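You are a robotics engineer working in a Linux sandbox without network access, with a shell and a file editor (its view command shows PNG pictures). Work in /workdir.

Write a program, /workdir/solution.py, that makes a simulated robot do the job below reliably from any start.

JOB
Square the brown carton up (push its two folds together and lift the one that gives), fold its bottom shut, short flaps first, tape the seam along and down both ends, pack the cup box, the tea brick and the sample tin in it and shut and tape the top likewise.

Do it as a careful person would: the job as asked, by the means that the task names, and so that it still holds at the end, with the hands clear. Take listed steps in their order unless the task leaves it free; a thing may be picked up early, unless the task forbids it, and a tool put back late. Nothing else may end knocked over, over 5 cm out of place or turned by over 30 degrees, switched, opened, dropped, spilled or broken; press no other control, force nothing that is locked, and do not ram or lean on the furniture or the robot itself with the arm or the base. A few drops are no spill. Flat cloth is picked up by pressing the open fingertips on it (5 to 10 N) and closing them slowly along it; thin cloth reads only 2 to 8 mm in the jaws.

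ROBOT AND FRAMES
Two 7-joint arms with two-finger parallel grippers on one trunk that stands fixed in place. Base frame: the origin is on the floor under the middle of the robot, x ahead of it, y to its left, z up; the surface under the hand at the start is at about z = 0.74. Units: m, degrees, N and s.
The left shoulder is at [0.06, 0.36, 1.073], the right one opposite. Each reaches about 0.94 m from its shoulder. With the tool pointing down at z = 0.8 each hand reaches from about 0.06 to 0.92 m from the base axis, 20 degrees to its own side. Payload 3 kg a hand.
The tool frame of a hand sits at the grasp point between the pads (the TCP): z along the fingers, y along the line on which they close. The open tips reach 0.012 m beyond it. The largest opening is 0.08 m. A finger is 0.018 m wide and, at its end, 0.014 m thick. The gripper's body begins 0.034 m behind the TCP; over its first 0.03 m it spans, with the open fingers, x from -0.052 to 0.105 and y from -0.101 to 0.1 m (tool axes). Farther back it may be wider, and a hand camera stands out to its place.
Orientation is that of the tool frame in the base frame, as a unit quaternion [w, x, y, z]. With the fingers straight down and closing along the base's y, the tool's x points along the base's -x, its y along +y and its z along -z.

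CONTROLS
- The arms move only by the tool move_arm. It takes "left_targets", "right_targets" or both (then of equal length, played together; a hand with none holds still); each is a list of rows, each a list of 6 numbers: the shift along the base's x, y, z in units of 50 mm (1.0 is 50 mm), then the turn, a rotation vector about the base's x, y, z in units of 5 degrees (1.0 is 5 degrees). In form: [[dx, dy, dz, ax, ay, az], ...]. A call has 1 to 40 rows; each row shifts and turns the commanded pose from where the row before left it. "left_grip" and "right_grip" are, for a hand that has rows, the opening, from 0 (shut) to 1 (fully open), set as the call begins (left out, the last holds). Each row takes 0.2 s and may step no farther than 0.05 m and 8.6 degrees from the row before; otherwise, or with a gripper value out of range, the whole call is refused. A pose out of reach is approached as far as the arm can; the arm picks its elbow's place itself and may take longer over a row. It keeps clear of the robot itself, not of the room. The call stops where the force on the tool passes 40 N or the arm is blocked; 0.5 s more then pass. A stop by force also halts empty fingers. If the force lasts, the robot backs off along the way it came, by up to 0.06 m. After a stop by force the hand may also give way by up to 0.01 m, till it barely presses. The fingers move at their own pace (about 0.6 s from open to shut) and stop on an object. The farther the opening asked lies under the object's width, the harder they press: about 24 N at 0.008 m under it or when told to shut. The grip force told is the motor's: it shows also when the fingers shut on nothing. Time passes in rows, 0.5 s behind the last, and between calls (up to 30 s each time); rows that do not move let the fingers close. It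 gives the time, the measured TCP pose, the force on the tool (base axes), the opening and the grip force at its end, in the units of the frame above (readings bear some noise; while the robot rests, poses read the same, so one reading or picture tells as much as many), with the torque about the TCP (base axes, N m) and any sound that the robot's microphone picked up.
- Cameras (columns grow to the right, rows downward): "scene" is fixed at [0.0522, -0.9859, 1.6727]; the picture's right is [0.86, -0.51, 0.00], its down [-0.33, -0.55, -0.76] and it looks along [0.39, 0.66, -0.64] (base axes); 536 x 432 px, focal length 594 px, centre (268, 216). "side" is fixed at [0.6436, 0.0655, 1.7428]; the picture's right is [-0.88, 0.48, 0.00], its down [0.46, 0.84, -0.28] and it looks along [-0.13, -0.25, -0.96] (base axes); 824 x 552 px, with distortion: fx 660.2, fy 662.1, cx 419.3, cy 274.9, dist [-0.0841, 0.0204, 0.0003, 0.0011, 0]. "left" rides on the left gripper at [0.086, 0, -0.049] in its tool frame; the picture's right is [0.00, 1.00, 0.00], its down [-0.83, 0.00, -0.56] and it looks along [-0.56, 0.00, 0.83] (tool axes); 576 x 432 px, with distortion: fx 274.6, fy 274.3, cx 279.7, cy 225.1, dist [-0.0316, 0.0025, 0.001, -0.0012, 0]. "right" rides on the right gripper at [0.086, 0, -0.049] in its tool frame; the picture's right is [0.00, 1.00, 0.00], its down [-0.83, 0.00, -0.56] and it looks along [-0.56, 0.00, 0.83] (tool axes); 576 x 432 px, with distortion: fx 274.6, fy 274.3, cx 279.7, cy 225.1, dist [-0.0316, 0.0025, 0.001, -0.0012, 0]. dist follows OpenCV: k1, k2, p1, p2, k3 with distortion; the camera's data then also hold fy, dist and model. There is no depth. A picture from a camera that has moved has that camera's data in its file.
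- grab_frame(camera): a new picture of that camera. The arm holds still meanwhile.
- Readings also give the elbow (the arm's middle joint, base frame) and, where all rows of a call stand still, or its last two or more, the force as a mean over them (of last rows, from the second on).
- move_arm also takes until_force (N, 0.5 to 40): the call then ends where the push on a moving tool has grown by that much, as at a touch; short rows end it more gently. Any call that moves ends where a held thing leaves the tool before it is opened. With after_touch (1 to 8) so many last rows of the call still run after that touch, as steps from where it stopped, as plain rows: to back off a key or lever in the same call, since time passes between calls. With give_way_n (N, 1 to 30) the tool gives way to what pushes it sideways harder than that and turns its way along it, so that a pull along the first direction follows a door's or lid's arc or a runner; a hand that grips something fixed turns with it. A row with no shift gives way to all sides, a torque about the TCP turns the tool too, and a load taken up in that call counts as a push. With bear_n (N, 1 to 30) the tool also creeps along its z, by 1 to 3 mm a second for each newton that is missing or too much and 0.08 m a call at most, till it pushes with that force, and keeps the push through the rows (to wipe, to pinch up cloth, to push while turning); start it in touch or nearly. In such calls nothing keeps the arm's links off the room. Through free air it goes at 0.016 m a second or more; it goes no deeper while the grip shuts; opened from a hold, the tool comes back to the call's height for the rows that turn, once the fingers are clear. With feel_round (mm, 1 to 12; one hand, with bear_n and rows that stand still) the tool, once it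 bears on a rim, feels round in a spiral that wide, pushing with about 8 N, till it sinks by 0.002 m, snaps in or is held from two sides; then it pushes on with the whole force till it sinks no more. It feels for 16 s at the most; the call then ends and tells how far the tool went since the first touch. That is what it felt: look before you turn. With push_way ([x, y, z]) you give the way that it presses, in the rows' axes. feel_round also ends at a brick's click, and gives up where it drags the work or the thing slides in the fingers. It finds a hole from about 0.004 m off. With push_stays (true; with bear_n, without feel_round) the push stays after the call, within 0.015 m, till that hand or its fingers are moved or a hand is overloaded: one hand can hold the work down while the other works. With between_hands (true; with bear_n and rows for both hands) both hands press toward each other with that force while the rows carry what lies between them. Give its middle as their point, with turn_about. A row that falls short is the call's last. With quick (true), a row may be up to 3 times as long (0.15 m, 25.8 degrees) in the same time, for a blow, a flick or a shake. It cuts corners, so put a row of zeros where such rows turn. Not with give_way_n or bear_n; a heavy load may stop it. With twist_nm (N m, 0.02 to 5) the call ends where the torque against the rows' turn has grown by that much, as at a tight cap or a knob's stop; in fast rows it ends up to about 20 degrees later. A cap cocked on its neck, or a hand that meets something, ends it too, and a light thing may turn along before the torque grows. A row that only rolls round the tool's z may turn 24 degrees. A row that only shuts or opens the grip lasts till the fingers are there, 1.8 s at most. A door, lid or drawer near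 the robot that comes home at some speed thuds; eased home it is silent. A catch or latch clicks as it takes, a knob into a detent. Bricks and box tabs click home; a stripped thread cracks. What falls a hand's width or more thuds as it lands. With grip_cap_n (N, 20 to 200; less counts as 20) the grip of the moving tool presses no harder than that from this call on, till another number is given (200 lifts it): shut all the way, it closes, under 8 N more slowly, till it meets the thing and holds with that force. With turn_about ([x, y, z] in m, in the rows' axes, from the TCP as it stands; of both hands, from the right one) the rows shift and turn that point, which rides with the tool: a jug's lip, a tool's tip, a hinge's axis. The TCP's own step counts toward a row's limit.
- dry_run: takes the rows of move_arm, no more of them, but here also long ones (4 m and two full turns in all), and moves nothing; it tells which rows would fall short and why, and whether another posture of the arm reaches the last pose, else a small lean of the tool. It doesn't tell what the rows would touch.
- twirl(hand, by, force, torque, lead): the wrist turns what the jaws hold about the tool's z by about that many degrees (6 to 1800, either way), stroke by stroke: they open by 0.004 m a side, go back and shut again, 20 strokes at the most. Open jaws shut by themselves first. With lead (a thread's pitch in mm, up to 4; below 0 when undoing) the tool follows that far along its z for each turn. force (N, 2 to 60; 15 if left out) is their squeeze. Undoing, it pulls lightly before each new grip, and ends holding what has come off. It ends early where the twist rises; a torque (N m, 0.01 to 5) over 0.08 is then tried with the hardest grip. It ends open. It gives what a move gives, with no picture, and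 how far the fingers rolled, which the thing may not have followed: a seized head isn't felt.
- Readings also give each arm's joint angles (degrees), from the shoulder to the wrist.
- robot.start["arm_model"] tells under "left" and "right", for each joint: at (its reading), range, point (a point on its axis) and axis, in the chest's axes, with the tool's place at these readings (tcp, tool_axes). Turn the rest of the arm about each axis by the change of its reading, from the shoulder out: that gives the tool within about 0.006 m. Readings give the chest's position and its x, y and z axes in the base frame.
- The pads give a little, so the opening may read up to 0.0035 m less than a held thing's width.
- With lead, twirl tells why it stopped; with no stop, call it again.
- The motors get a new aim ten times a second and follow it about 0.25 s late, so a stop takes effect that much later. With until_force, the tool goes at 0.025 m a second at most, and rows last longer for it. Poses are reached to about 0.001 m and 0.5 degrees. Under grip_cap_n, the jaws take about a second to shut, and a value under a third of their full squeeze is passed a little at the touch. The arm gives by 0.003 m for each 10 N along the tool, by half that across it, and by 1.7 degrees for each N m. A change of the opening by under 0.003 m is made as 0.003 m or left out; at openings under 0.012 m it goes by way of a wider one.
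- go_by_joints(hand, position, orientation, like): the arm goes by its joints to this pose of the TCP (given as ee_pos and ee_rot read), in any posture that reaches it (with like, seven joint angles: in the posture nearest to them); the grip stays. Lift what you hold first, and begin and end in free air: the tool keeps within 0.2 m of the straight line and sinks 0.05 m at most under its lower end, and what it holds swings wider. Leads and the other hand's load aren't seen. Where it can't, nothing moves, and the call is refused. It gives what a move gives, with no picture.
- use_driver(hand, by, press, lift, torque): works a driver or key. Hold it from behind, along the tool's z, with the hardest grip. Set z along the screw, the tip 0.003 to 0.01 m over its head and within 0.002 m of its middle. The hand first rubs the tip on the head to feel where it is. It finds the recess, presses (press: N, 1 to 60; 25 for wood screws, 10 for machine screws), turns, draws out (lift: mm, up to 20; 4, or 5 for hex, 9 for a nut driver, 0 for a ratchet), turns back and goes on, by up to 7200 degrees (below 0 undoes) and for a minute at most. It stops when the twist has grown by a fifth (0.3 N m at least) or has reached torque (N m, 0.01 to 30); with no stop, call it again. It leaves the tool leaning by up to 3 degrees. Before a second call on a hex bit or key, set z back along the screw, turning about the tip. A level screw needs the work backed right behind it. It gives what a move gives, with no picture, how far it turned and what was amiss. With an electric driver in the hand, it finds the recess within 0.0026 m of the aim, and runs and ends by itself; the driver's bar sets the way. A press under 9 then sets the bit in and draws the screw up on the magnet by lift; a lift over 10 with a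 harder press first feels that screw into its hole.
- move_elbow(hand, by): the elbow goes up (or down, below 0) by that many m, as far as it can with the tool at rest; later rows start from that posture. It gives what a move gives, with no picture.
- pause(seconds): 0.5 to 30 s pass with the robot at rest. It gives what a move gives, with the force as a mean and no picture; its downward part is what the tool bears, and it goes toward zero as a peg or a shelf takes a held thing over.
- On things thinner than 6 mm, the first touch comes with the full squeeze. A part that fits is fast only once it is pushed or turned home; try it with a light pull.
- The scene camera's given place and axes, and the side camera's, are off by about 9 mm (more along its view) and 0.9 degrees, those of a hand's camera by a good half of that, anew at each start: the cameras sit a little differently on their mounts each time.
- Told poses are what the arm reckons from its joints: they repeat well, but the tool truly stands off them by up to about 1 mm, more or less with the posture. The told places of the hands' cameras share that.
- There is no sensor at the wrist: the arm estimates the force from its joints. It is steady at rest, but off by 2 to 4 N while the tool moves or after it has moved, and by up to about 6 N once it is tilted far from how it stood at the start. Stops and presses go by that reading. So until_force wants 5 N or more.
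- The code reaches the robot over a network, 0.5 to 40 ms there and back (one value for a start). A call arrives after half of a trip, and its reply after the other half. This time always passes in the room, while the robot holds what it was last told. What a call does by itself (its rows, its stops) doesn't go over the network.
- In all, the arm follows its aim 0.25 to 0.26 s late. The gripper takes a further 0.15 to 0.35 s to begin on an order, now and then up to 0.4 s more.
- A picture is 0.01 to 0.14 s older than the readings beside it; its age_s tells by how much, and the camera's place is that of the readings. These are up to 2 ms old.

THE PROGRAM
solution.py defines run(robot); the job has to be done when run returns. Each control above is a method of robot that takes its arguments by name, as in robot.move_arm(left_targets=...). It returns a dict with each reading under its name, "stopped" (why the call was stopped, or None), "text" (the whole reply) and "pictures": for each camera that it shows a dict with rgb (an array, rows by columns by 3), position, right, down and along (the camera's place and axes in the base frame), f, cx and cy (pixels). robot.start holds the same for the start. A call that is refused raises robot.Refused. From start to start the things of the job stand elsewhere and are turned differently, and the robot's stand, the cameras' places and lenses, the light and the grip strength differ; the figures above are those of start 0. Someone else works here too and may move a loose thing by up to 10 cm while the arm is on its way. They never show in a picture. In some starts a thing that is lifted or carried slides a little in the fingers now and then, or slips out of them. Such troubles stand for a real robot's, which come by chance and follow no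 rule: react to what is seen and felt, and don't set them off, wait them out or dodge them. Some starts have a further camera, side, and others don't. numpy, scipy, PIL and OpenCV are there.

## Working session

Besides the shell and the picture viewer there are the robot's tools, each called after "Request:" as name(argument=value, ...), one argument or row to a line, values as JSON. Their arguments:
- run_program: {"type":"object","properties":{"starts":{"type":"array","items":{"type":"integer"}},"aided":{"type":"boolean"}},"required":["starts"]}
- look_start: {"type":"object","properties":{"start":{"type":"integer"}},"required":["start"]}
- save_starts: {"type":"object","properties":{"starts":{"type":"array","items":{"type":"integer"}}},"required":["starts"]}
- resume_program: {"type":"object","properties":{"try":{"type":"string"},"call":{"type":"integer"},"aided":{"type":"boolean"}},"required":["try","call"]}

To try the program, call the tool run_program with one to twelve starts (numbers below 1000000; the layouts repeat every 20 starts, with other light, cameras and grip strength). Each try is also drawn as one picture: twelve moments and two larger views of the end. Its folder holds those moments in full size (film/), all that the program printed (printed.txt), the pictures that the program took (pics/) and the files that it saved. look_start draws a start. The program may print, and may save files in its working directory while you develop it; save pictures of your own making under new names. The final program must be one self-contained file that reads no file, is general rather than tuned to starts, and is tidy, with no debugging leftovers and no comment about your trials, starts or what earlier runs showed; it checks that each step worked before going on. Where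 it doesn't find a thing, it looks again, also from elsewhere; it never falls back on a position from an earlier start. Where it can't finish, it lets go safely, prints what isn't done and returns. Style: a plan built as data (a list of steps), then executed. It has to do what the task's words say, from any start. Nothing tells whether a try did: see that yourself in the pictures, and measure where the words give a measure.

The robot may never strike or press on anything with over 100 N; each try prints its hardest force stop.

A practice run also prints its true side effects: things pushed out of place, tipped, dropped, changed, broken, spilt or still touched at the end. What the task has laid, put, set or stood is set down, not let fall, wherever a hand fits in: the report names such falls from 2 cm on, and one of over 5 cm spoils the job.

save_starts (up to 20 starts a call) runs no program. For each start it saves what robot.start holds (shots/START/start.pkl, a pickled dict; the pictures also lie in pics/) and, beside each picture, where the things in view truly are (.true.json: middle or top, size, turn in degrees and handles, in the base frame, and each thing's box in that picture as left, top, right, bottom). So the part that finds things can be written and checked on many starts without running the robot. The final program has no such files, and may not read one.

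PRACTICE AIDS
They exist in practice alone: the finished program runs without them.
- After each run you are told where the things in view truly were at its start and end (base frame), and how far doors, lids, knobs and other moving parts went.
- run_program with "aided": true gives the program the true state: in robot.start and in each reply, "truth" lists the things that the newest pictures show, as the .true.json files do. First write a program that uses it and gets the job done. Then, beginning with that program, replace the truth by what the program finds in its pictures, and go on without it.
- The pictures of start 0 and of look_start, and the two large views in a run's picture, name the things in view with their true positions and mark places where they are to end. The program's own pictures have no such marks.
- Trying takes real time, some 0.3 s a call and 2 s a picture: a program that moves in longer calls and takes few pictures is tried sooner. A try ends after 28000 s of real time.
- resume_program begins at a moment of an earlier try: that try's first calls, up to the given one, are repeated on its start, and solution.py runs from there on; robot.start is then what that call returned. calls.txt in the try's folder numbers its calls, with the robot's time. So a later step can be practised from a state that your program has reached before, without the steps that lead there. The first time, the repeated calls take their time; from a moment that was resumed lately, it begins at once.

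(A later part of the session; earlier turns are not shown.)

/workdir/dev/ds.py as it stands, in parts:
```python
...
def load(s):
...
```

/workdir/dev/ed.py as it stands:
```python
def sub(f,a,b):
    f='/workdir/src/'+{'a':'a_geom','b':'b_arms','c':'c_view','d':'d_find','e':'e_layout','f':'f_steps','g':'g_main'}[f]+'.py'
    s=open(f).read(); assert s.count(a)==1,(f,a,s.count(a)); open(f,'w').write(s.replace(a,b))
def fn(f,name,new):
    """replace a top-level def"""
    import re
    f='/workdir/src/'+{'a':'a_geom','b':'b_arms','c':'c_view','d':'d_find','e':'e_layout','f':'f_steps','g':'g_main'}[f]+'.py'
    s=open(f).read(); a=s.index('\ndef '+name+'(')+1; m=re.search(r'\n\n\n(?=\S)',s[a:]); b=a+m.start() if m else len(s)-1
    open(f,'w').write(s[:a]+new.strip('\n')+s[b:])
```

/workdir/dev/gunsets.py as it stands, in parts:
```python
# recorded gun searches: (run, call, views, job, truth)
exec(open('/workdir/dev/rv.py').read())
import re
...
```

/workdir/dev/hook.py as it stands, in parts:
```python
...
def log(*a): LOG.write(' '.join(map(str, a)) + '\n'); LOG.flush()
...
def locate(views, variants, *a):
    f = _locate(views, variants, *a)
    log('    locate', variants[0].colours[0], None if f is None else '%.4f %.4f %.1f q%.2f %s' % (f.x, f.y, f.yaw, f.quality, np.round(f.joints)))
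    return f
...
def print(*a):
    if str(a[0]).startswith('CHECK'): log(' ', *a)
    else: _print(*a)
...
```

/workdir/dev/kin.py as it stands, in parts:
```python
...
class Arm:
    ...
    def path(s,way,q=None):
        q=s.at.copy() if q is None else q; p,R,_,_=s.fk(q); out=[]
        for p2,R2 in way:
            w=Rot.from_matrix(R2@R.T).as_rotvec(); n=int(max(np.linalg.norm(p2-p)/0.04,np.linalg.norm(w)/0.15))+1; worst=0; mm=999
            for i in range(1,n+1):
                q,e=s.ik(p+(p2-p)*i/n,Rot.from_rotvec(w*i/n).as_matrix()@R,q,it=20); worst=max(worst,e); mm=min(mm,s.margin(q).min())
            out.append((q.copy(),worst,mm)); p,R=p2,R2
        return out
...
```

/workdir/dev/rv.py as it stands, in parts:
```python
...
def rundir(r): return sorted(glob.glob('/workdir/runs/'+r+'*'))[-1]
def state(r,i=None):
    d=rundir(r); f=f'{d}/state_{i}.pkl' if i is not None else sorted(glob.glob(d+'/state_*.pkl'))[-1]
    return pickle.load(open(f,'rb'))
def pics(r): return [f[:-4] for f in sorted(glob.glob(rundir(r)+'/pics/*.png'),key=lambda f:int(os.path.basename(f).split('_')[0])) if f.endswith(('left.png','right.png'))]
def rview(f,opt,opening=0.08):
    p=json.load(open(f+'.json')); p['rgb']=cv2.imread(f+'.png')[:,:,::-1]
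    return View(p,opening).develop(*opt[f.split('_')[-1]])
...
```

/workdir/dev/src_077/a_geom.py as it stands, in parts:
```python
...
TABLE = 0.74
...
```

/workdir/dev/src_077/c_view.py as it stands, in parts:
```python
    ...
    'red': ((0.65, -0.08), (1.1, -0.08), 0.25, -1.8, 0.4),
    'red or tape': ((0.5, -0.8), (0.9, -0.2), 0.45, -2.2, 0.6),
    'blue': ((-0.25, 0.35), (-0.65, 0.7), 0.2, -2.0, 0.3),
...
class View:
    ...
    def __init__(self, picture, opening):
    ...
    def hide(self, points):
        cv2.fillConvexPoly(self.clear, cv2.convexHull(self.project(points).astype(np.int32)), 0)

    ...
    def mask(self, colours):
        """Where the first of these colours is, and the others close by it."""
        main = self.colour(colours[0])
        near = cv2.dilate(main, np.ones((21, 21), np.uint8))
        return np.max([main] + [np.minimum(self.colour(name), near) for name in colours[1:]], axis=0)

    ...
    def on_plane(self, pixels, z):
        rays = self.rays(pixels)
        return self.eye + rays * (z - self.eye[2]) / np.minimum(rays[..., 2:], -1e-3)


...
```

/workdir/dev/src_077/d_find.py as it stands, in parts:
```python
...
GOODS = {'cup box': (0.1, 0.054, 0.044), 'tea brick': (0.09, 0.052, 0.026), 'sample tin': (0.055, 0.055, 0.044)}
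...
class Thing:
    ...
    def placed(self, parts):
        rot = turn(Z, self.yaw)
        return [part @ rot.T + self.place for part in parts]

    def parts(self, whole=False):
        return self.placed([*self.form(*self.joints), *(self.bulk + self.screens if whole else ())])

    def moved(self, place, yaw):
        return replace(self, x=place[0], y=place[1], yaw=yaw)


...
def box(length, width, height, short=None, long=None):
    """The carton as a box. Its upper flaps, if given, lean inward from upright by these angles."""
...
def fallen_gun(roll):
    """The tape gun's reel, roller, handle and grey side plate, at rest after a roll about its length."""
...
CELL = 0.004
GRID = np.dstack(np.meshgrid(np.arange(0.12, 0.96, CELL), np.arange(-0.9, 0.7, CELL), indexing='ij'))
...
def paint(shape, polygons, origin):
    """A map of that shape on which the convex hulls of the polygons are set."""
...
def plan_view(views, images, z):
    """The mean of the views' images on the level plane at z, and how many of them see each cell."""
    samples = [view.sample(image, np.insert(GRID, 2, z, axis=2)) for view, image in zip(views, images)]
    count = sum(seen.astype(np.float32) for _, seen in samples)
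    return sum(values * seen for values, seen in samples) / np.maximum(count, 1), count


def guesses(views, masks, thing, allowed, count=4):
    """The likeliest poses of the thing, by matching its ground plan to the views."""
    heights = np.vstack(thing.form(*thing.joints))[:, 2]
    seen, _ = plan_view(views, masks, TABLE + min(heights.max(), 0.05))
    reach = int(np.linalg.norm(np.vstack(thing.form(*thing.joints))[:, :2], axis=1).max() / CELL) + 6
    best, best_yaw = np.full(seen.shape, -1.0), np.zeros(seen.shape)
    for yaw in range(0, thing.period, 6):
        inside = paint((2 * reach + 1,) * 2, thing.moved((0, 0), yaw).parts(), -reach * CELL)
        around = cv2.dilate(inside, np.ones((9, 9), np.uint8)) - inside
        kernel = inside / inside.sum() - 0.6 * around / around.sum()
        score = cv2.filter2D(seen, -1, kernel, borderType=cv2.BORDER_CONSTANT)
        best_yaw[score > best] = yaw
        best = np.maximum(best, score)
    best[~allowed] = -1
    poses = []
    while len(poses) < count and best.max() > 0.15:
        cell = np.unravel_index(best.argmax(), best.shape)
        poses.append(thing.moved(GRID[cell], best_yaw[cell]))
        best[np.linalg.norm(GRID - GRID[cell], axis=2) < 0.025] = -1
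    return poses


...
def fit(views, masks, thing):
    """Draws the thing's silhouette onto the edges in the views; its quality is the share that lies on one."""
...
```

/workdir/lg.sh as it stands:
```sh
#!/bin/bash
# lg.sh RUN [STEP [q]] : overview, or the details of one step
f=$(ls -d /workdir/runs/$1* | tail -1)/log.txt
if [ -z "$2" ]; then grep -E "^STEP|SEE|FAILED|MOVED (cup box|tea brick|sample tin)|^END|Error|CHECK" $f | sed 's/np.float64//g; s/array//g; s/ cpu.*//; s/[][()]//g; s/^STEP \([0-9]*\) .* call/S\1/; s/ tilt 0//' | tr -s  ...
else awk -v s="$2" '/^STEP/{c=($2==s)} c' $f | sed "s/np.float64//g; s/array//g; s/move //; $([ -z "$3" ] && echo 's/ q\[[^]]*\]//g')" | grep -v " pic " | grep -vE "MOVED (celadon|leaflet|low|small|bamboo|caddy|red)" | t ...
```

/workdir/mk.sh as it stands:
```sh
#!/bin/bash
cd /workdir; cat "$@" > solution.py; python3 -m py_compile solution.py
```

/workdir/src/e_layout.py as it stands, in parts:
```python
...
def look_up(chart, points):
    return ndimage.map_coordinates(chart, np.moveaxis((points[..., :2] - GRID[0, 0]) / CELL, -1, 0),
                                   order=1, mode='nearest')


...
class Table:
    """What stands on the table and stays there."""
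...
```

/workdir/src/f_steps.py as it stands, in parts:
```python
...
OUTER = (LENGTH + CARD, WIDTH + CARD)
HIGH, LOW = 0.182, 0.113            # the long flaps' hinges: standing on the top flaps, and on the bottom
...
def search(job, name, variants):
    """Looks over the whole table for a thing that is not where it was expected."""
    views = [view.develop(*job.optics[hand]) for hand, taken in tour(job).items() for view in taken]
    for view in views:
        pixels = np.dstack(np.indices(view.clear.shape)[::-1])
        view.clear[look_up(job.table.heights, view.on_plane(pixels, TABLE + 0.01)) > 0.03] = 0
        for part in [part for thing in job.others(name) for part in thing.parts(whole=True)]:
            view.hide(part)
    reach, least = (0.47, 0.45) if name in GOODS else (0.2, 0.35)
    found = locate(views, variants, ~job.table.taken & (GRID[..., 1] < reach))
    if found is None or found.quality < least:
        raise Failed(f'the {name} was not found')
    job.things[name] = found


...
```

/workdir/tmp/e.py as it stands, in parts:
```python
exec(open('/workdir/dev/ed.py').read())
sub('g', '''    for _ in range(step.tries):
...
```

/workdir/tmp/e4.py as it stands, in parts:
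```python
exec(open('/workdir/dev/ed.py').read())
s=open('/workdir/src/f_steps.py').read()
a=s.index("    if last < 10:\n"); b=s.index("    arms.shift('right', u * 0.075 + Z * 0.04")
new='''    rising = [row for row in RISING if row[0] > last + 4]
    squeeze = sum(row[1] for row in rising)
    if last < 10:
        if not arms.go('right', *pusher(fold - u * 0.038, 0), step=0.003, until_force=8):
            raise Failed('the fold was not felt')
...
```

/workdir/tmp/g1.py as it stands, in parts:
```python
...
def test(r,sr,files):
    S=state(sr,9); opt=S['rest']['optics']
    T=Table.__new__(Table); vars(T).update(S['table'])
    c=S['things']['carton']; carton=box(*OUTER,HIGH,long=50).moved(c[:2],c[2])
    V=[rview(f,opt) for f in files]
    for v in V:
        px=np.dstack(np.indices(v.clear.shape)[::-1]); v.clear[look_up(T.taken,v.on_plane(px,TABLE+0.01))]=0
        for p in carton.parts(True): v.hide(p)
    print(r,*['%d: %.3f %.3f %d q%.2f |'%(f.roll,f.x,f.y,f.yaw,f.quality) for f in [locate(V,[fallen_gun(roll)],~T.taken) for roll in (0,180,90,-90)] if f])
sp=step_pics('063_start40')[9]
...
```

View /tmp/sheet.png

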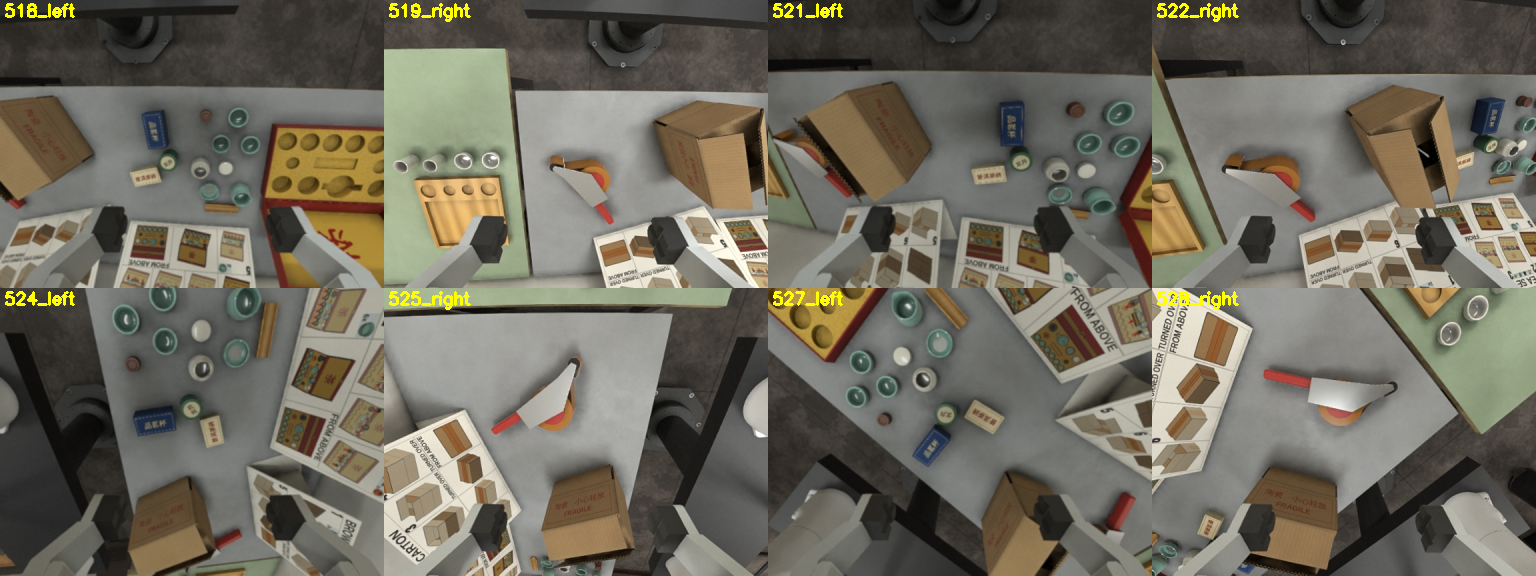

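```bash
cd /workdir && cat dev/vis.py | head -20; cat src/c_view.py | sed -n 1,125p; cat > tmp/t1.py <<'EOF'
exec(open('/workdir/dev/rv.py').read())
exec(open('/workdir/src/f_steps.py').read())
S=state('100',9); opt=S['rest']['optics']
P=pics('102')[-8:]
views=[rview(f,opt) for f in P]
table=Table.__new__(Table); table.__init__(~S['table']['taken'] & (GRID[..., 0] >= S['table']['edge']))
carton=replace(box(*OUTER,HIGH,long=52).moved((0.4864,-0.0348),27.1))
for view in views:
    pixels = np.dstack(np.indices(view.clear.shape)[::-1])
    view.clear[look_up(table.heights, view.on_plane(pixels, TABLE + 0.01)) > 0.03] = 0
    for part in carton.parts(whole=True): view.hide(part)
masks=[v.mask(('red or tape',)) for v in views]
for roll in (0,180,90,-90):
    for g in guesses(views,masks,fallen_gun(roll),~table.taken&(GRID[...,1]<0.2)):
        f=fit(views,masks,g); print(roll,'%.3f %.3f %d'%(g.x,g.y,g.yaw),'-> %.3f %.3f %d q%.2f'%(f.x,f.y,f.yaw,f.quality))
seen,_=plan_view(views,masks,TABLE+0.05)
cv2.imwrite('/tmp/a.png',cv2.resize(np.uint8(255*seen),None,fx=2,fy=2))
EOF
python3 tmp/t1.py
```

```text
import sys,time,os; sys.path.insert(0,'/workdir/dev')
for _f in sorted(os.listdir('/workdir/src')):
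    if _f.endswith('.py'): exec(compile(open('/workdir/src/'+_f).read(),_f,'exec'))
from ds import *
np.set_printoptions(precision=1,suppress=True,linewidth=200)
CAL=pickle.load(open('/workdir/tmp/cal2.pkl','rb')) if os.path.exists('/workdir/tmp/cal2.pkl') else {}
def views(s):
    D=load(s)
    for d in D: d['v']=View(d['pic'],d['grip'])
    for h in HANDS:
        if (s,h) not in CAL:
            V=[d['v'] for d in D if d['hand']==h and d['label']=='survey']
            CAL[s,h]=(mounting_error(V),table_grey(V)); pickle.dump(CAL,open('/workdir/tmp/cal2.pkl','wb'))
    for d in D: d['v'].develop(*CAL[s,d['hand']])
    return D
def grid(ims,n,f='/workdir/tmp/t.png'):
    ims=list(ims)
    while len(ims)%n: ims.append(ims[0]*0)
    cv2.imwrite(f,np.vstack([np.hstack(ims[i:i+n]) for i in range(0,len(ims),n)])[:,:,::-1])
def classes(v):
# ------------------------------------------------------------------------------------- cameras

CAMERA_PLACE = vec(0.086, 0, -0.049)
CAMERA_AXES = np.column_stack([Y, unit([-0.826, 0, -0.5636]), unit([-0.5636, 0, 0.826])])
FINGERTIPS = np.array([[-0.0073, -0.0493, 0.006], [-0.0073, 0.0493, 0.006]])
FINGER_HULL = [(x, y, z) for x in (-0.013, 0.013)
               for y, z in ((-0.004, 0.015), (0.017, 0.015), (-0.004, -0.04), (0.04, -0.04))]

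# A colour is a stretch in the plane of log(R/G) and log(B/G), the tolerance around it,
# and its range of log(G), all relative to the grey of the table.
COLOURS = {
    'table': ((0, 0), (0, 0), 0.07, -0.75, 0.33),
    'card': ((0.21, -0.31), (0.33, -0.50), 0.16, -2.0, 0.6),
    'tape': ((0.38, -0.66), (0.50, -0.85), 0.14, -1.5, 0.6),
    'red': ((0.65, -0.08), (1.1, -0.08), 0.25, -1.8, 0.4),
    'red or tape': ((0.5, -0.8), (0.9, -0.2), 0.45, -2.2, 0.6),
    'blue': ((-0.25, 0.35), (-0.65, 0.7), 0.2, -2.0, 0.3),
    'green': ((-0.27, -0.17), (-0.7, -0.3), 0.16, -2.4, 0.1),
    'deep green': ((-0.32, -0.24), (-0.6, -0.3), 0.085, -2.4, 0.1),
    'cream': ((0.085, -0.18), (0.05, -0.225), 0.08, -1.3, 1.0),
    'lit cream': ((0.085, -0.18), (0.085, -0.18), 0.07, -0.25, 1.0),
}


def aim_camera(eye, target, down):
    """Hand pose that puts its camera at `eye`, looking at `target`, with `down` toward the fingers."""
    along = unit(target - eye)
    down = unit(down - along * (down @ along))
    rot = np.column_stack([np.cross(down, along), down, along]) @ CAMERA_AXES.T
    return eye - rot @ CAMERA_PLACE, rot


class View:
    """An undistorted picture of a hand camera, and the place it was taken from."""

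    def __init__(self, picture, opening):
        self.lens = np.array([[picture['f'], 0, picture['cx']],
                              [0, picture.get('fy', picture['f']), picture['cy']], [0, 0, 1]])
        raw = np.ascontiguousarray(picture['rgb'])
        self.rgb = cv2.undistort(raw, self.lens, np.array(picture.get('dist', np.zeros(5)), float))
        self.told_eye = np.array(picture['position'], float)
        self.told_axes = Rotation.from_matrix(
            np.column_stack([picture['right'], picture['down'], picture['along']])).as_matrix()
        self.correct(np.zeros(6))
        self.clear = np.full(raw.shape[:2], 1, np.uint8)
        self.opening = opening
        self.tint = self.light = None

    def correct(self, error):
        """Applies the camera's mounting error: a shift and a rotation vector in its own axes."""
        self.eye = self.told_eye + self.told_axes @ error[:3]
        self.axes = self.told_axes @ Rotation.from_rotvec(error[3:]).as_matrix()
        return self

    def develop(self, error, grey):
        """Corrects the place, takes the colours relative to the table's grey and masks the fingers."""
        self.correct(error)
        level = np.log(cv2.GaussianBlur(self.rgb.astype(np.float32), (0, 0), 0.7) + 8) - grey.astype(np.float32)
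        self.light = level[..., 1]
        self.tint = np.dstack([level[..., 0] - self.light, level[..., 2] - self.light])
        for side in (1, -1):
            finger = [(x, side * (self.opening / 2 + y), z) for x, y, z in FINGER_HULL]
            self.hide(self.from_hand(np.array(finger)))
        return self

    def hide(self, points):
        cv2.fillConvexPoly(self.clear, cv2.convexHull(self.project(points).astype(np.int32)), 0)

    def colour(self, name):
        """How much each pixel is of one of the COLOURS, from 0 to 1."""
        first, last, tolerance, darkest, brightest = COLOURS[name]
        span = np.subtract(last, first).astype(np.float32)
        offset = self.tint - np.float32(first)
        along = np.clip(offset @ span / (span @ span + 1e-9), 0, 1)
        miss = np.linalg.norm(offset - along[..., None] * span, axis=2) / tolerance
        lit = np.minimum(self.light - darkest, brightest - self.light) / 0.1
        return np.clip(1.5 - miss, 0, 1) * np.clip(0.5 + lit, 0, 1)

    def mask(self, colours):
        """Where the first of these colours is, and the others close by it."""
        main = self.colour(colours[0])
        near = cv2.dilate(main, np.ones((21, 21), np.uint8))
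        return np.max([main] + [np.minimum(self.colour(name), near) for name in colours[1:]], axis=0)

    def sample(self, image, points):
        """Values of `image` at the points' pixels, and whether these are in view."""
        pixels = self.project(points).astype(np.float32).reshape(-1, points.shape[-2], 2)
        values = cv2.remap(image, pixels, None, cv2.INTER_LINEAR)
        seen = cv2.remap(self.clear, pixels, None, cv2.INTER_NEAREST)
        return values.reshape(points.shape[:-1]), seen.reshape(points.shape[:-1]) > 0

    def from_hand(self, points):
        """Base coordinates of points given in the frame of the hand that carries the camera."""
        return self.told_eye + (points - CAMERA_PLACE) @ CAMERA_AXES @ self.told_axes.T

    def project(self, points):
        p = (np.asarray(points) - self.eye) @ self.axes @ self.lens.T
        return p[..., :2] / np.maximum(p[..., 2:], 1e-3)

    def rays(self, pixels):
        pixels = np.asarray(pixels, float)
        return np.insert(pixels, 2, 1, axis=-1) @ np.linalg.inv(self.lens).T @ self.axes.T

    def on_plane(self, pixels, z):
        rays = self.rays(pixels)
        return self.eye + rays * (z - self.eye[2]) / np.minimum(rays[..., 2:], -1e-3)


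def table_grey(views):
    """The logarithm of the table's colour as one camera sees it."""
    levels = []
    for view in views:
        pixels = np.dstack(np.meshgrid(np.arange(0, view.rgb.shape[1], 4), np.arange(0, 300, 4)))
        level = np.log(view.rgb[pixels[..., 1], pixels[..., 0]] + 8.0)
        spot = view.on_plane(pixels, TABLE)
        middle = (np.abs(spot[..., 0] - 0.48) < 0.14) & (np.abs(spot[..., 1] + 0.1) < 0.5)
        levels.append(level[middle & (np.ptp(level, axis=2) < 0.25)])
    return np.median(np.vstack(levels), axis=0)


def fingertip_pixels(views):
    """Centres of the two black fingertips, which alone stay dark in all of the views."""
    grey = np.max([cv2.cvtColor(v.rgb, cv2.COLOR_RGB2GRAY) for v in views], axis=0)
    centres = []
    for col, row in views[0].project(views[0].from_hand(FINGERTIPS)).astype(int):
0 0.816 -0.304 6 -> 0.817 -0.232 23 q0.17
0 0.824 -0.280 12 -> 0.817 -0.233 23 q0.16
0 0.460 -0.264 186 -> 0.477 -0.300 195 q0.24
0 0.688 -0.280 48 -> 0.711 -0.287 49 q0.31
180 0.752 -0.140 36 -> 0.747 -0.130 37 q0.20
180 0.772 -0.156 30 -> 0.747 -0.130 37 q0.20
180 0.520 -0.196 84 -> 0.533 -0.143 84 q0.24
180 0.728 -0.132 42 -> 0.746 -0.130 37 q0.19
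90 0.464 -0.344 198 -> 0.494 -0.356 198 q0.24
90 0.808 -0.224 18 -> 0.827 -0.224 16 q0.17
90 0.472 -0.368 210 -> 0.494 -0.356 198 q0.24
90 0.800 -0.200 24 -> 0.826 -0.224 16 q0.17
-90 0.520 -0.340 210 -> 0.520 -0.340 198 q0.28
-90 0.768 -0.220 24 -> 0.790 -0.236 15 q0.20
-90 0.760 -0.244 18 -> 0.789 -0.235 16 q0.20
-90 0.496 -0.332 198 -> 0.520 -0.340 198 q0.28
```

```bash
cd /workdir && python3 - <<'EOF'
exec(open('/workdir/dev/ed.py').read())
sub('d','''        inside = paint((2 * reach + 1,) * 2, thing.moved((0, 0), yaw).parts(), -reach * CELL)
        around''','''        laid = thing.moved((0, 0), yaw)
        inside, hidden = (paint((2 * reach + 1,) * 2, parts, -reach * CELL)
                          for parts in (laid.parts(), laid.placed(thing.screens if thing.roll else ())))
        inside[hidden > 0] = 0
        around''')
EOF
cat > dev/gsearch.py <<'EOF'
# offline: every logged gun search again, with the present source
exec(open('/workdir/dev/rv.py').read())
import re
for r in sys.argv[1:]:
    d=rundir(r)
    try: S=pickle.load(open(d+'/state_9.pkl','rb'))
    except Exception: continue
    opt=S['rest']['optics']
    table=Table.__new__(Table); table.__init__(~S['table']['taken'] & (GRID[..., 0] >= S['table']['edge']))
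    P=[p for p in pics(r) if not os.path.basename(p).startswith('000')]
    L=open(d+'/log.txt').read().split('\n'); P=P[len(P)-sum(' pic ' in l for l in L):]
    k=0; out=[]
    for l in L:
        if ' pic ' in l: k+=1
        m=re.match(r'  SEE carton (\S+) (\S+) (\S+)',l)
        if m: carton=box(*OUTER,HIGH,long=52).moved((float(m[1]),float(m[2])),float(m[3]))
        m=re.match(r'  SEE search (\S+) (\S+) yaw (\S+) roll (\S+) q(\S+)',l)
        if m and (m[4]=='180' or float(m[5])<0.6):
            views=[rview(f,opt) for f in P[k-8:k]]
            for view in views:
                pixels = np.dstack(np.indices(view.clear.shape)[::-1])
                view.clear[look_up(table.heights, view.on_plane(pixels, TABLE + 0.01)) > 0.03] = 0
                for part in carton.parts(whole=True): view.hide(part)
            f=locate(views,[fallen_gun(roll) for roll in (0,180,90,-90)],~table.taken&(GRID[...,1]<0.2))
            tr=re.search(r'\], (\S+), (\d+)\)',l)
            out.append('%s@%s q%s -> %d@%d q%.2f (%s)'%(m[4],m[3],m[5],f.roll,f.yaw%360,f.quality,tr and '%s@%d'%(tr[2],float(tr[1])%360)))
    if out: print(os.path.basename(d),' | '.join(out),flush=True)
EOF
time python3 dev/gsearch.py 102 101 081_start84 081_start91 081_start93 081_start95 082_start88 082_start90 082_start91 082_start92 082_start95
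```

```text
102_start121 180@157 q0.60 -> 180@157 q0.60 (176@157) | 180@155 q0.70 -> 180@155 q0.70 (176@156) | 180@143 q0.63 -> 180@142 q0.63 (176@143) | 180@143 q0.63 -> 180@142 q0.63 (176@143) | 180@220 q0.83 -> 0@200 q0.35 (176@218) | 180@220 q0.00 -> 180@213 q0.59 (176@213)
101_start121 0@122 q0.40 -> 180@291 q0.75 (176@290) | 0@11 q0.40 -> 180@10 q0.87 (179@10) | 0@11 q0.00 -> 180@8 q0.78 (176@9) | 90@9 q0.38 -> 180@8 q0.73 (176@9) | 180@10 q0.73 -> 180@9 q0.73 (176@9)
081_start84 180@263 q0.63 -> 180@262 q0.63 (176@262) | 180@263 q0.59 -> 180@262 q0.59 (176@262)
081_start91 180@234 q0.80 -> 180@233 q0.80 (176@233) | 180@229 q0.61 -> 180@229 q0.62 (176@229)
081_start93 0@337 q0.00 -> -90@187 q0.29 (90@209) | 0@337 q0.00 -> 90@208 q0.22 (90@209) | 0@337 q0.00 -> 180@40 q0.29 (90@209) | 0@337 q0.00 -> -90@187 q0.31 (90@209) | 0@337 q0.00 -> 90@208 q0.22 (90@209) | 0@337 q0.00 -> 180@40 q0.30 (90@209)
081_start95 -90@195 q0.00 -> 180@189 q0.50 (176@190) | 0@166 q0.37 -> 180@189 q0.62 (176@190) | 0@166 q0.00 -> 180@192 q0.48 (176@193) | 180@193 q0.56 -> 180@192 q0.56 (176@193)
082_start88 0@-0 q0.00 -> 180@294 q0.77 (176@293) | -90@277 q0.42 -> 180@294 q0.72 (176@293) | 180@295 q0.74 -> 180@295 q0.74 (176@293) | 180@294 q0.75 -> 180@294 q0.74 (176@293)
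082_start90 -90@245 q0.53 -> -90@245 q0.53 (90@244) | 180@273 q0.37 -> 0@258 q0.36 (90@252) | -90@250 q0.56 -> -90@250 q0.56 (90@249)
082_start91 0@352 q0.00 -> -90@220 q0.33 (90@220) | 0@352 q0.00 -> -90@220 q0.26 (90@220) | 0@352 q0.00 -> -90@238 q0.31 (90@220) | 0@352 q0.00 -> -90@233 q0.25 (90@220) | 0@352 q0.00 -> -90@220 q0.26 (90@220) | 0@352 q0.00 -> -90@240 q0.32 (90@220)
real	2m23.720s
user	2m19.796s
sys	0m0.901s
```

```bash
cd /workdir && sed -i 's/~table.taken&(GRID\[...,1\]<0.2))/~ndimage.binary_erosion(table.taken,iterations=10,border_value=1)\&(GRID[...,1]<0.2))/' dev/gsearch.py && time python3 dev/gsearch.py 102 101 081_start93 081_start95 082_start90 082_start91
```

```text
102_start121 180@157 q0.60 -> 180@157 q0.60 (176@157) | 180@155 q0.70 -> 180@155 q0.70 (176@156) | 180@143 q0.63 -> 180@142 q0.63 (176@143) | 180@143 q0.63 -> 180@142 q0.63 (176@143) | 180@220 q0.83 -> 0@200 q0.35 (176@218) | 180@220 q0.00 -> 180@213 q0.59 (176@213)
101_start121 0@122 q0.40 -> 180@291 q0.75 (176@290) | 0@11 q0.40 -> 180@10 q0.87 (179@10) | 0@11 q0.00 -> 180@8 q0.78 (176@9) | 90@9 q0.38 -> 180@8 q0.73 (176@9) | 180@10 q0.73 -> 180@9 q0.73 (176@9)
081_start93 0@337 q0.00 -> -90@187 q0.29 (90@209) | 0@337 q0.00 -> 90@41 q0.26 (90@209) | 0@337 q0.00 -> 0@8 q0.30 (90@209) | 0@337 q0.00 -> -90@187 q0.31 (90@209) | 0@337 q0.00 -> 90@41 q0.26 (90@209) | 0@337 q0.00 -> 180@40 q0.30 (90@209)
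081_start95 -90@195 q0.00 -> 180@189 q0.50 (176@190) | 0@166 q0.37 -> 180@189 q0.62 (176@190) | 0@166 q0.00 -> 180@192 q0.48 (176@193) | 180@193 q0.56 -> 180@192 q0.56 (176@193)
082_start90 -90@245 q0.53 -> -90@245 q0.53 (90@244) | 180@273 q0.37 -> 0@258 q0.36 (90@252) | -90@250 q0.56 -> -90@250 q0.56 (90@249)
082_start91 0@352 q0.00 -> -90@220 q0.33 (90@220) | 0@352 q0.00 -> -90@220 q0.27 (90@220) | 0@352 q0.00 -> -90@238 q0.31 (90@220) | 0@352 q0.00 -> -90@233 q0.25 (90@220) | 0@352 q0.00 -> -90@220 q0.26 (90@220) | 0@352 q0.00 -> -90@240 q0.32 (90@220)
real	1m48.675s
user	1m46.604s
sys	0m0.686s
```

```bash
cd /workdir && sed -i 's/~ndimage.binary_erosion(table.taken,iterations=10,border_value=1)&/~table.taken\&/' dev/gsearch.py && grep -n "locate(" dev/gsearch.py | cut -c1-150; python3 - <<'EOF'
exec(open('/workdir/dev/rv.py').read())
S=state('100',9); opt=S['rest']['optics']
P=pics('102')[-18:-10]; print([os.path.basename(p) for p in P])
views=[rview(f,opt) for f in P]
table=Table.__new__(Table); table.__init__(~S['table']['taken'] & (GRID[..., 0] >= S['table']['edge']))
carton=replace(box(*OUTER,HIGH,long=52).moved((0.4864,-0.0348),27.1))
for view in views:
    pixels = np.dstack(np.indices(view.clear.shape)[::-1])
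    view.clear[look_up(table.heights, view.on_plane(pixels, TABLE + 0.01)) > 0.03] = 0
    for part in carton.parts(whole=True): view.hide(part)
masks=[v.mask(('red or tape',)) for v in views]
for g in guesses(views,masks,fallen_gun(180),~table.taken&(GRID[...,1]<0.2),10):
    f=fit(views,masks,g); print('%.3f %.3f %d'%(g.x,g.y,g.yaw),'-> %.3f %.3f %d q%.2f'%(f.x,f.y,f.yaw,f.quality))
seen,_=plan_view(views,masks,TABLE+0.05)
a=np.dstack([np.uint8(255*seen)]*3); a[...,0]=np.maximum(a[...,0],table.taken*120)
t=fallen_gun(180).moved((0.692,-0.591),220)
a[...,2]=np.maximum(a[...,2],paint(seen.shape,t.parts(),GRID[0,0])*100)
a=cv2.resize(a[:,:260],None,fx=2.5,fy=2.5)
ims=[cv2.resize(v.rgb[:,:,::-1]//(2-v.clear[...,None]),(350,262)) for v in views[1::2]]
b=np.vstack([np.hstack(ims[:2]),np.hstack(ims[2:])]); b=cv2.resize(b,(700,a.shape[0]))
cv2.imwrite('/tmp/a.png',np.hstack([a,b]))
EOF
```

```text
24:            f=locate(views,[fallen_gun(roll) for roll in (0,180,90,-90)],~table.taken&(GRID[...,1]<0.2))
['494_left', '495_right', '497_left', '498_right', '501_left', '502_right', '504_left', '505_right']
0.820 -0.256 54 -> 0.851 -0.258 49 q0.19
0.792 -0.252 60 -> 0.847 -0.259 49 q0.20
0.804 -0.276 54 -> 0.836 -0.266 50 q0.21
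0.768 -0.244 66 -> 0.837 -0.265 50 q0.18
0.828 -0.284 48 -> 0.846 -0.260 49 q0.18
0.804 -0.228 60 -> 0.851 -0.257 49 q0.20
0.740 -0.240 72 -> 0.832 -0.268 50 q0.19
0.776 -0.220 66 -> 0.848 -0.259 49 q0.20
0.712 -0.236 78 -> 0.785 -0.258 61 q0.13
0.756 -0.316 30 -> 0.842 -0.417 0 q0.30
```

View /tmp/a.png

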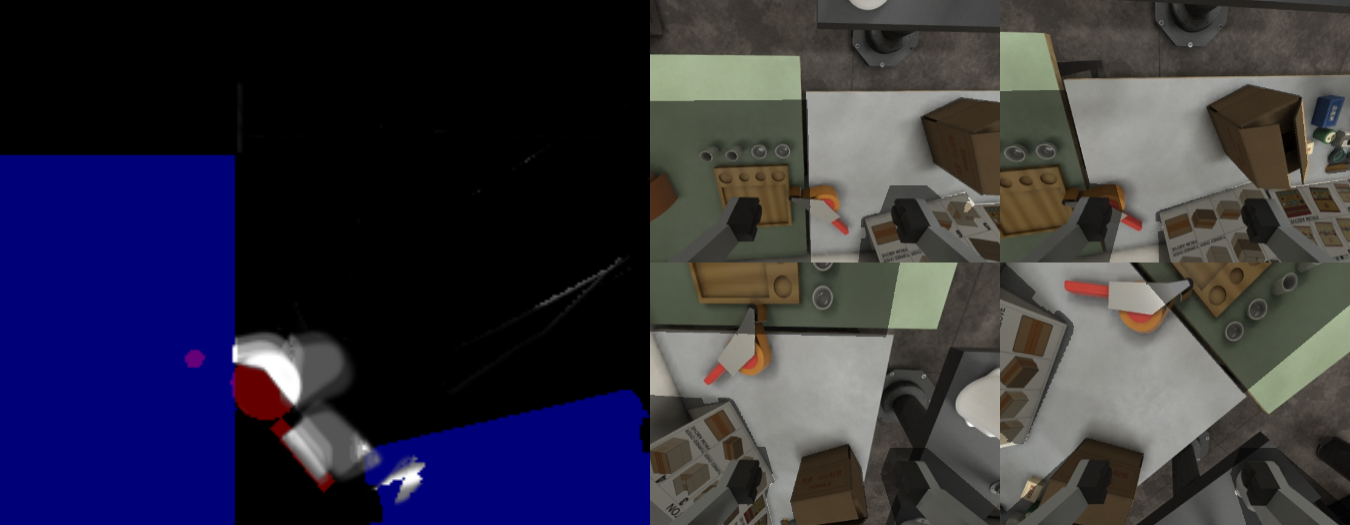

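```bash
cd /workdir && sed -i 's/~table.taken&(GRID\[...,1\]<0.2))/(GRID[...,1]<0.2))/' dev/gsearch.py && time python3 dev/gsearch.py 102 101 081_start93 081_start95 082_start90 082_start91; sed -n 1,12p src/d_find.py >/dev/null
```

```text
102_start121 180@157 q0.60 -> 180@157 q0.60 (176@157) | 180@155 q0.70 -> 180@155 q0.70 (176@156) | 180@143 q0.63 -> 180@142 q0.63 (176@143) | 180@143 q0.63 -> 180@142 q0.63 (176@143) | 180@220 q0.83 -> 180@219 q0.83 (176@218) | 180@220 q0.00 -> 180@213 q0.59 (176@213)
101_start121 0@122 q0.40 -> 180@291 q0.75 (176@290) | 0@11 q0.40 -> 180@10 q0.87 (179@10) | 0@11 q0.00 -> 180@8 q0.78 (176@9) | 90@9 q0.38 -> 180@8 q0.73 (176@9) | 180@10 q0.73 -> 180@9 q0.73 (176@9)
081_start93 0@337 q0.00 -> 180@15 q0.44 (90@209) | 0@337 q0.00 -> 90@41 q0.26 (90@209) | 0@337 q0.00 -> 0@8 q0.30 (90@209) | 0@337 q0.00 -> 180@14 q0.44 (90@209) | 0@337 q0.00 -> 90@41 q0.26 (90@209) | 0@337 q0.00 -> 180@40 q0.30 (90@209)
081_start95 -90@195 q0.00 -> 180@189 q0.50 (176@190) | 0@166 q0.37 -> 180@189 q0.62 (176@190) | 0@166 q0.00 -> 180@192 q0.48 (176@193) | 180@193 q0.56 -> 180@192 q0.56 (176@193)
082_start90 -90@245 q0.53 -> -90@245 q0.53 (90@244) | 180@273 q0.37 -> 180@273 q0.36 (90@252) | -90@250 q0.56 -> -90@250 q0.56 (90@249)
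082_start91 0@352 q0.00 -> -90@220 q0.33 (90@220) | 0@352 q0.00 -> -90@220 q0.27 (90@220) | 0@352 q0.00 -> -90@238 q0.31 (90@220) | 0@352 q0.00 -> -90@233 q0.25 (90@220) | 0@352 q0.00 -> -90@220 q0.26 (90@220) | 0@352 q0.00 -> -90@240 q0.32 (90@220)
real	1m50.843s
user	1m48.529s
sys	0m0.614s
```

```bash
cd /workdir && python3 - <<'EOF'
exec(open('/workdir/dev/ed.py').read())
sub('f','''    reach, least = (0.47, 0.45) if name in GOODS else (0.2, 0.35)
    found = locate(views, variants, ~job.table.taken & (GRID[..., 1] < reach))
''','''    reach, overhang, least = (0.47, 0, 0.45) if name in GOODS else (0.2, 0.15, 0.3)
    found = locate(views, variants, (job.table.heights <= overhang) & (GRID[..., 1] < reach))
''')
EOF
sed -i 's/for roll in (0,180,90,-90)\],(GRID\[...,1\]<0.2))/for roll in (0,180,90,-90)],(table.heights<=0.15)\&(GRID[...,1]<0.2))/' dev/gsearch.py; python3 dev/gsearch.py 102 081_start93; grep -l "FAILED stopped" runs/*/log.txt | while read f; do awk -v f=${f:5:12} '/^STEP/{s=$3" "$4" "$5} /FAILED stopped/{if (s=="open its top") print f, substr($0,1,50)}' $f; done; for r in 074_start71; do ./lg.sh $r 14 | head -14; done; ./lg.sh 097_start45 14
```

```text
102_start121 180@157 q0.60 -> 180@157 q0.60 (176@157) | 180@155 q0.70 -> 180@155 q0.70 (176@156) | 180@143 q0.63 -> 180@142 q0.63 (176@143) | 180@143 q0.63 -> 180@142 q0.63 (176@143) | 180@220 q0.83 -> 180@219 q0.83 (176@218) | 180@220 q0.00 -> 180@213 q0.59 (176@213)
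081_start93 0@337 q0.00 -> -90@187 q0.29 (90@209) | 0@337 q0.00 -> 90@41 q0.26 (90@209) | 0@337 q0.00 -> 0@8 q0.30 (90@209) | 0@337 q0.00 -> -90@187 q0.31 (90@209) | 0@337 q0.00 -> 90@41 q0.26 (90@209) | 0@337 q0.00 -> 180@40 q0.30 (90@209)
047_start24/   FAILED stopped in row 6 (right hand): the force 
074_start71/   FAILED stopped in row 7 (left hand): the force o
077_start74/   FAILED stopped in row 6 (right hand): the force 
077_start81/   FAILED stopped in row 7 (right hand): the force 
080_start87/   FAILED stopped in row 9 (left hand): the force o
097_start40/   FAILED stopped in row 7 (left hand): the force o
STEP 14 pack the cup box call 232 t=452
 .233 456s l[0.376 0.172 1. ] F[2 0 2] g80 
 .234 458s l[0.376 0.172 0.829] F[-1 1 0] g80 
 locate blue 0.3773 0.1724 89.8 q0.71 []
 SEE cup box q0.71 err [ 1.3 -1.6] -0.2 tilt 0
 .236 459s l[0.377 0.172 0.829] F[-1 1 0] g72 
 .237 462s l[0.378 0.172 0.784] F[0 2 2] g72 
 .238 463s l[0.378 0.173 0.784] F[0 2 2] g53 
 .239 464s paus l[0.378 0.173 0.784] F[0 1 2] g53 r[ 0.503 -0.315 1.171] F[1 0 0] g80 
 .240 465s l[0.377 0.173 0.844] F[-1 1 0] g53 
 .241 467s l[0.377 0.173 0.965] F[ 0 0 -1] g53 
 .242 470s l[ 0.495 -0.117 0.965] F[-1 1 1] g53 
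 .243 471s l[ 0.495 -0.117 0.875] F[ 0 -1 1] g53 
 .244 474s l[ 0.511 -0.119 0.824] F[-1 0 17] g53 btf=-82 ftf=-81 
STEP 14 open its top wide call 224 t=429
 .225 433s l[0.486 0.075 0.962] F[ 2 2 -1] g32 r[ 0.484 -0.016 0.964] F[2 1 0] g32 
 .226 435s l[0.485 0.074 0.906] F[0 2 0] g32 r[ 0.484 -0.017 0.906] F[1 0 0] g32 
 .227 440s l[0.486 0.15 0.862] F[-1 0 4] g32 r[ 0.483 -0.093 0.863] F[1 3 4] g32 btf=-98 ftf=-97 
 .228 447s paus l[0.486 0.15 0.862] F[0 0 4] g32 r[ 0.483 -0.093 0.863] F[1 3 4] g32 
 .229 448s l[0.487 0.181 1.032] F[2 0 1] g32 r[ 0.483 -0.124 1.033] F[1 0 0] g32 btf=-57 ftf=-56 
 .230 450s l[0.512 0.222 1.172] F[2 0 2] g80 r[ 0.511 -0.165 1.173] F[1 0 0] g80 
 .231 451s go_b l[0.511 0.221 1.173] F[2 0 3] g80 
 locate card 0.4844 0.0284 -0.3 q0.89 [ -2. -57. -56. 2. -0.]
 SEE carton 0.484 0.028 -0.3 q0.89 [ -2. -57. -56. 2. -0.] err (([-0.1, -0.1]), (-0.0)) btf=-57 ftf=-56 rw=87 cpu 2.7
```

```bash
cd /workdir && ls && ./mk.sh src/*.py && wc solution.py && diff <(cat final_098.py) solution.py
```

```text
__pycache__
cand_098.py
dev
dv.py
final_083.py
final_098.py
lg.sh
mk.sh
pics
runs
shots
solution.py
src
src_bak_081
src_bak_096
src_bak_099
start0
tile.py
tmp
 1792 10512 85170 solution.py
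553c553,556
<         inside = paint((2 * reach + 1,) * 2, thing.moved((0, 0), yaw).parts(), -reach * CELL)
---
>         laid = thing.moved((0, 0), yaw)
>         inside, hidden = (paint((2 * reach + 1,) * 2, parts, -reach * CELL)
>                           for parts in (laid.parts(), laid.placed(thing.screens if thing.roll else ())))
>         inside[hidden > 0] = 0
971,972c974,975
<     reach, least = (0.47, 0.45) if name in GOODS else (0.2, 0.35)
<     found = locate(views, variants, ~job.table.taken & (GRID[..., 1] < reach))
---
>     reach, overhang, least = (0.47, 0, 0.45) if name in GOODS else (0.2, 0.15, 0.3)
>     found = locate(views, variants, (job.table.heights <= overhang) & (GRID[..., 1] < reach))
1420a1424,1429
> def overreach(pose):
>     """By how much the right wrist would be too near to its shoulder or too far from it."""
>     distance = np.linalg.norm(pose[0] - 0.21 * pose[1][:, 2] - shoulder('right'))
>     return abs(distance - np.clip(distance, 0.335, 0.77))
> 
> 
1422,1423c1431
<     """How badly the right hand fits into this pose, for want of room, of turn in its wrist or of bend in its elbow."""
<     cramped = max(0.335 - np.linalg.norm(pose[0] - 0.21 * pose[1][:, 2] - shoulder('right')), 0)
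---
>     """How badly the right hand fits into this pose, for want of room, of reach or of turn in its wrist."""
1425c1433
<     return 1000 * (job.table.clash(*pose, job.others('tape gun')) + cramped) + twisted
---
>     return 1000 * (job.table.clash(*pose, job.others('tape gun')) + overreach(pose)) + twisted
1446a1455,1472
> def by_reel(thing, twirl, angle=0):
>     """The hand's pose at the top of the upright gun's reel, when that leans to its left by `angle`."""
>     reel, lean = thing.parts()[0], turn(heading(thing.yaw), -angle)
>     top = at_height(reel.mean(axis=0), reel[:, 2].max() - 0.012)
>     foot = at_height(top, TABLE) + heading(thing.yaw + 90) * 0.025 * np.sign(angle)
>     return foot + lean @ (top - foot), lean @ leaning(heading(thing.yaw + twirl), 0)
> 
> 
> def lean_gun_over(job, thing, twirl, side):
>     """Takes the upright gun by its reel and leans it to that side till it goes over by itself."""
>     arms = job.arms
>     reach_down(job, *by_reel(thing, twirl), 0.08)
>     arms.grip('right', 0)
>     arms.move({'right': [by_reel(thing, twirl, side * angle) for angle in range(0, 41, 5)]}, step=0.01)
>     arms.grip('right', 0.08)
>     arms.shift('right', -arms.aim['right'][1][:, 2] * 0.06, step=0.008)
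> 
> 
1449,1450c1475
<     def landing(side):
<         return crowding(job, 'tape gun', cover(rectangles([((-0.2, 0), (0.03 * side, 0.15 * side))], thing.place, thing.yaw)))
---
>     upright = thing.roll > 0        # on its roller, which skids when the reel is dragged sideways
1452,1454c1477,1487
<     side = min((1, -1), key=lambda side: landing(side) - 60 * (side * thing.roll > 0))
<     if landing(side) < 200:
<         drag_gun(job, thing, heading(thing.yaw + 90 * side) * 0.08)
---
>     def trouble(side, twirl):
>         landing = cover(rectangles([((-0.2, 0), (0.03 * side, 0.15 * side))], thing.place, thing.yaw))
>         hand = max(awkwardness(job, by_reel(thing, twirl, side * angle)) for angle in (0, 40))
>         return crowding(job, 'tape gun', landing) + 20 * hand * upright
> 
>     side, twirl = min(itertools.product((1, -1), (180, 0)), key=lambda way: trouble(*way) - 60 * (way[0] * thing.roll > 0))
>     along, home = heading(thing.yaw), job.gun_rest.place - thing.place
>     if trouble(side, twirl) >= 200:
>         drag_gun(job, thing, along * np.copysign(0.12, home @ along))
>     elif upright:
>         lean_gun_over(job, thing, twirl, side)
1456,1457c1489
<         along = heading(thing.yaw)
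<         drag_gun(job, thing, along * np.copysign(0.12, (job.gun_rest.place - thing.place) @ along))
---
>         drag_gun(job, thing, heading(thing.yaw + 90 * side) * 0.08)
1467,1468c1499,1500
<     arms.move({'right': [lying(angle) for angle in range(0, 81, 8)] + [lying(90, 0.03)]}, step=0.025)
<     arms.go('right', *laid(90, 0.03), step=0.025)
---
>     arms.move({'right': [lying(angle) for angle in range(0, 81, 8)] + [lying(90, 0.03)]}, step=0.025, slack=0.04)
>     arms.go('right', *laid(90, 0.03), step=0.025, slack=0.04)
1478,1479c1510,1514
<     laying = [awkwardness(job, by_handle_end(goal, twirl + thing.roll)) + crowding(job, 'tape gun', ground_plans([goal])) / 3
<               for twirl, goal in ways]
---
> 
>     def handling(there, twirl):
>         return awkwardness(job, by_handle_end(there, twirl)) + 1000 * overreach(by_handle_end(there, twirl, 90, 0.03))
> 
>     laying = [handling(goal, twirl + thing.roll) + crowding(job, 'tape gun', ground_plans([goal])) / 3 for twirl, goal in ways]
1482c1517
<         return [cost + awkwardness(job, by_handle_end(there, twirl)) for cost, (twirl, _) in zip(laying, ways)]
---
>         return [cost + handling(there, twirl) for cost, (twirl, _) in zip(laying, ways)]
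```

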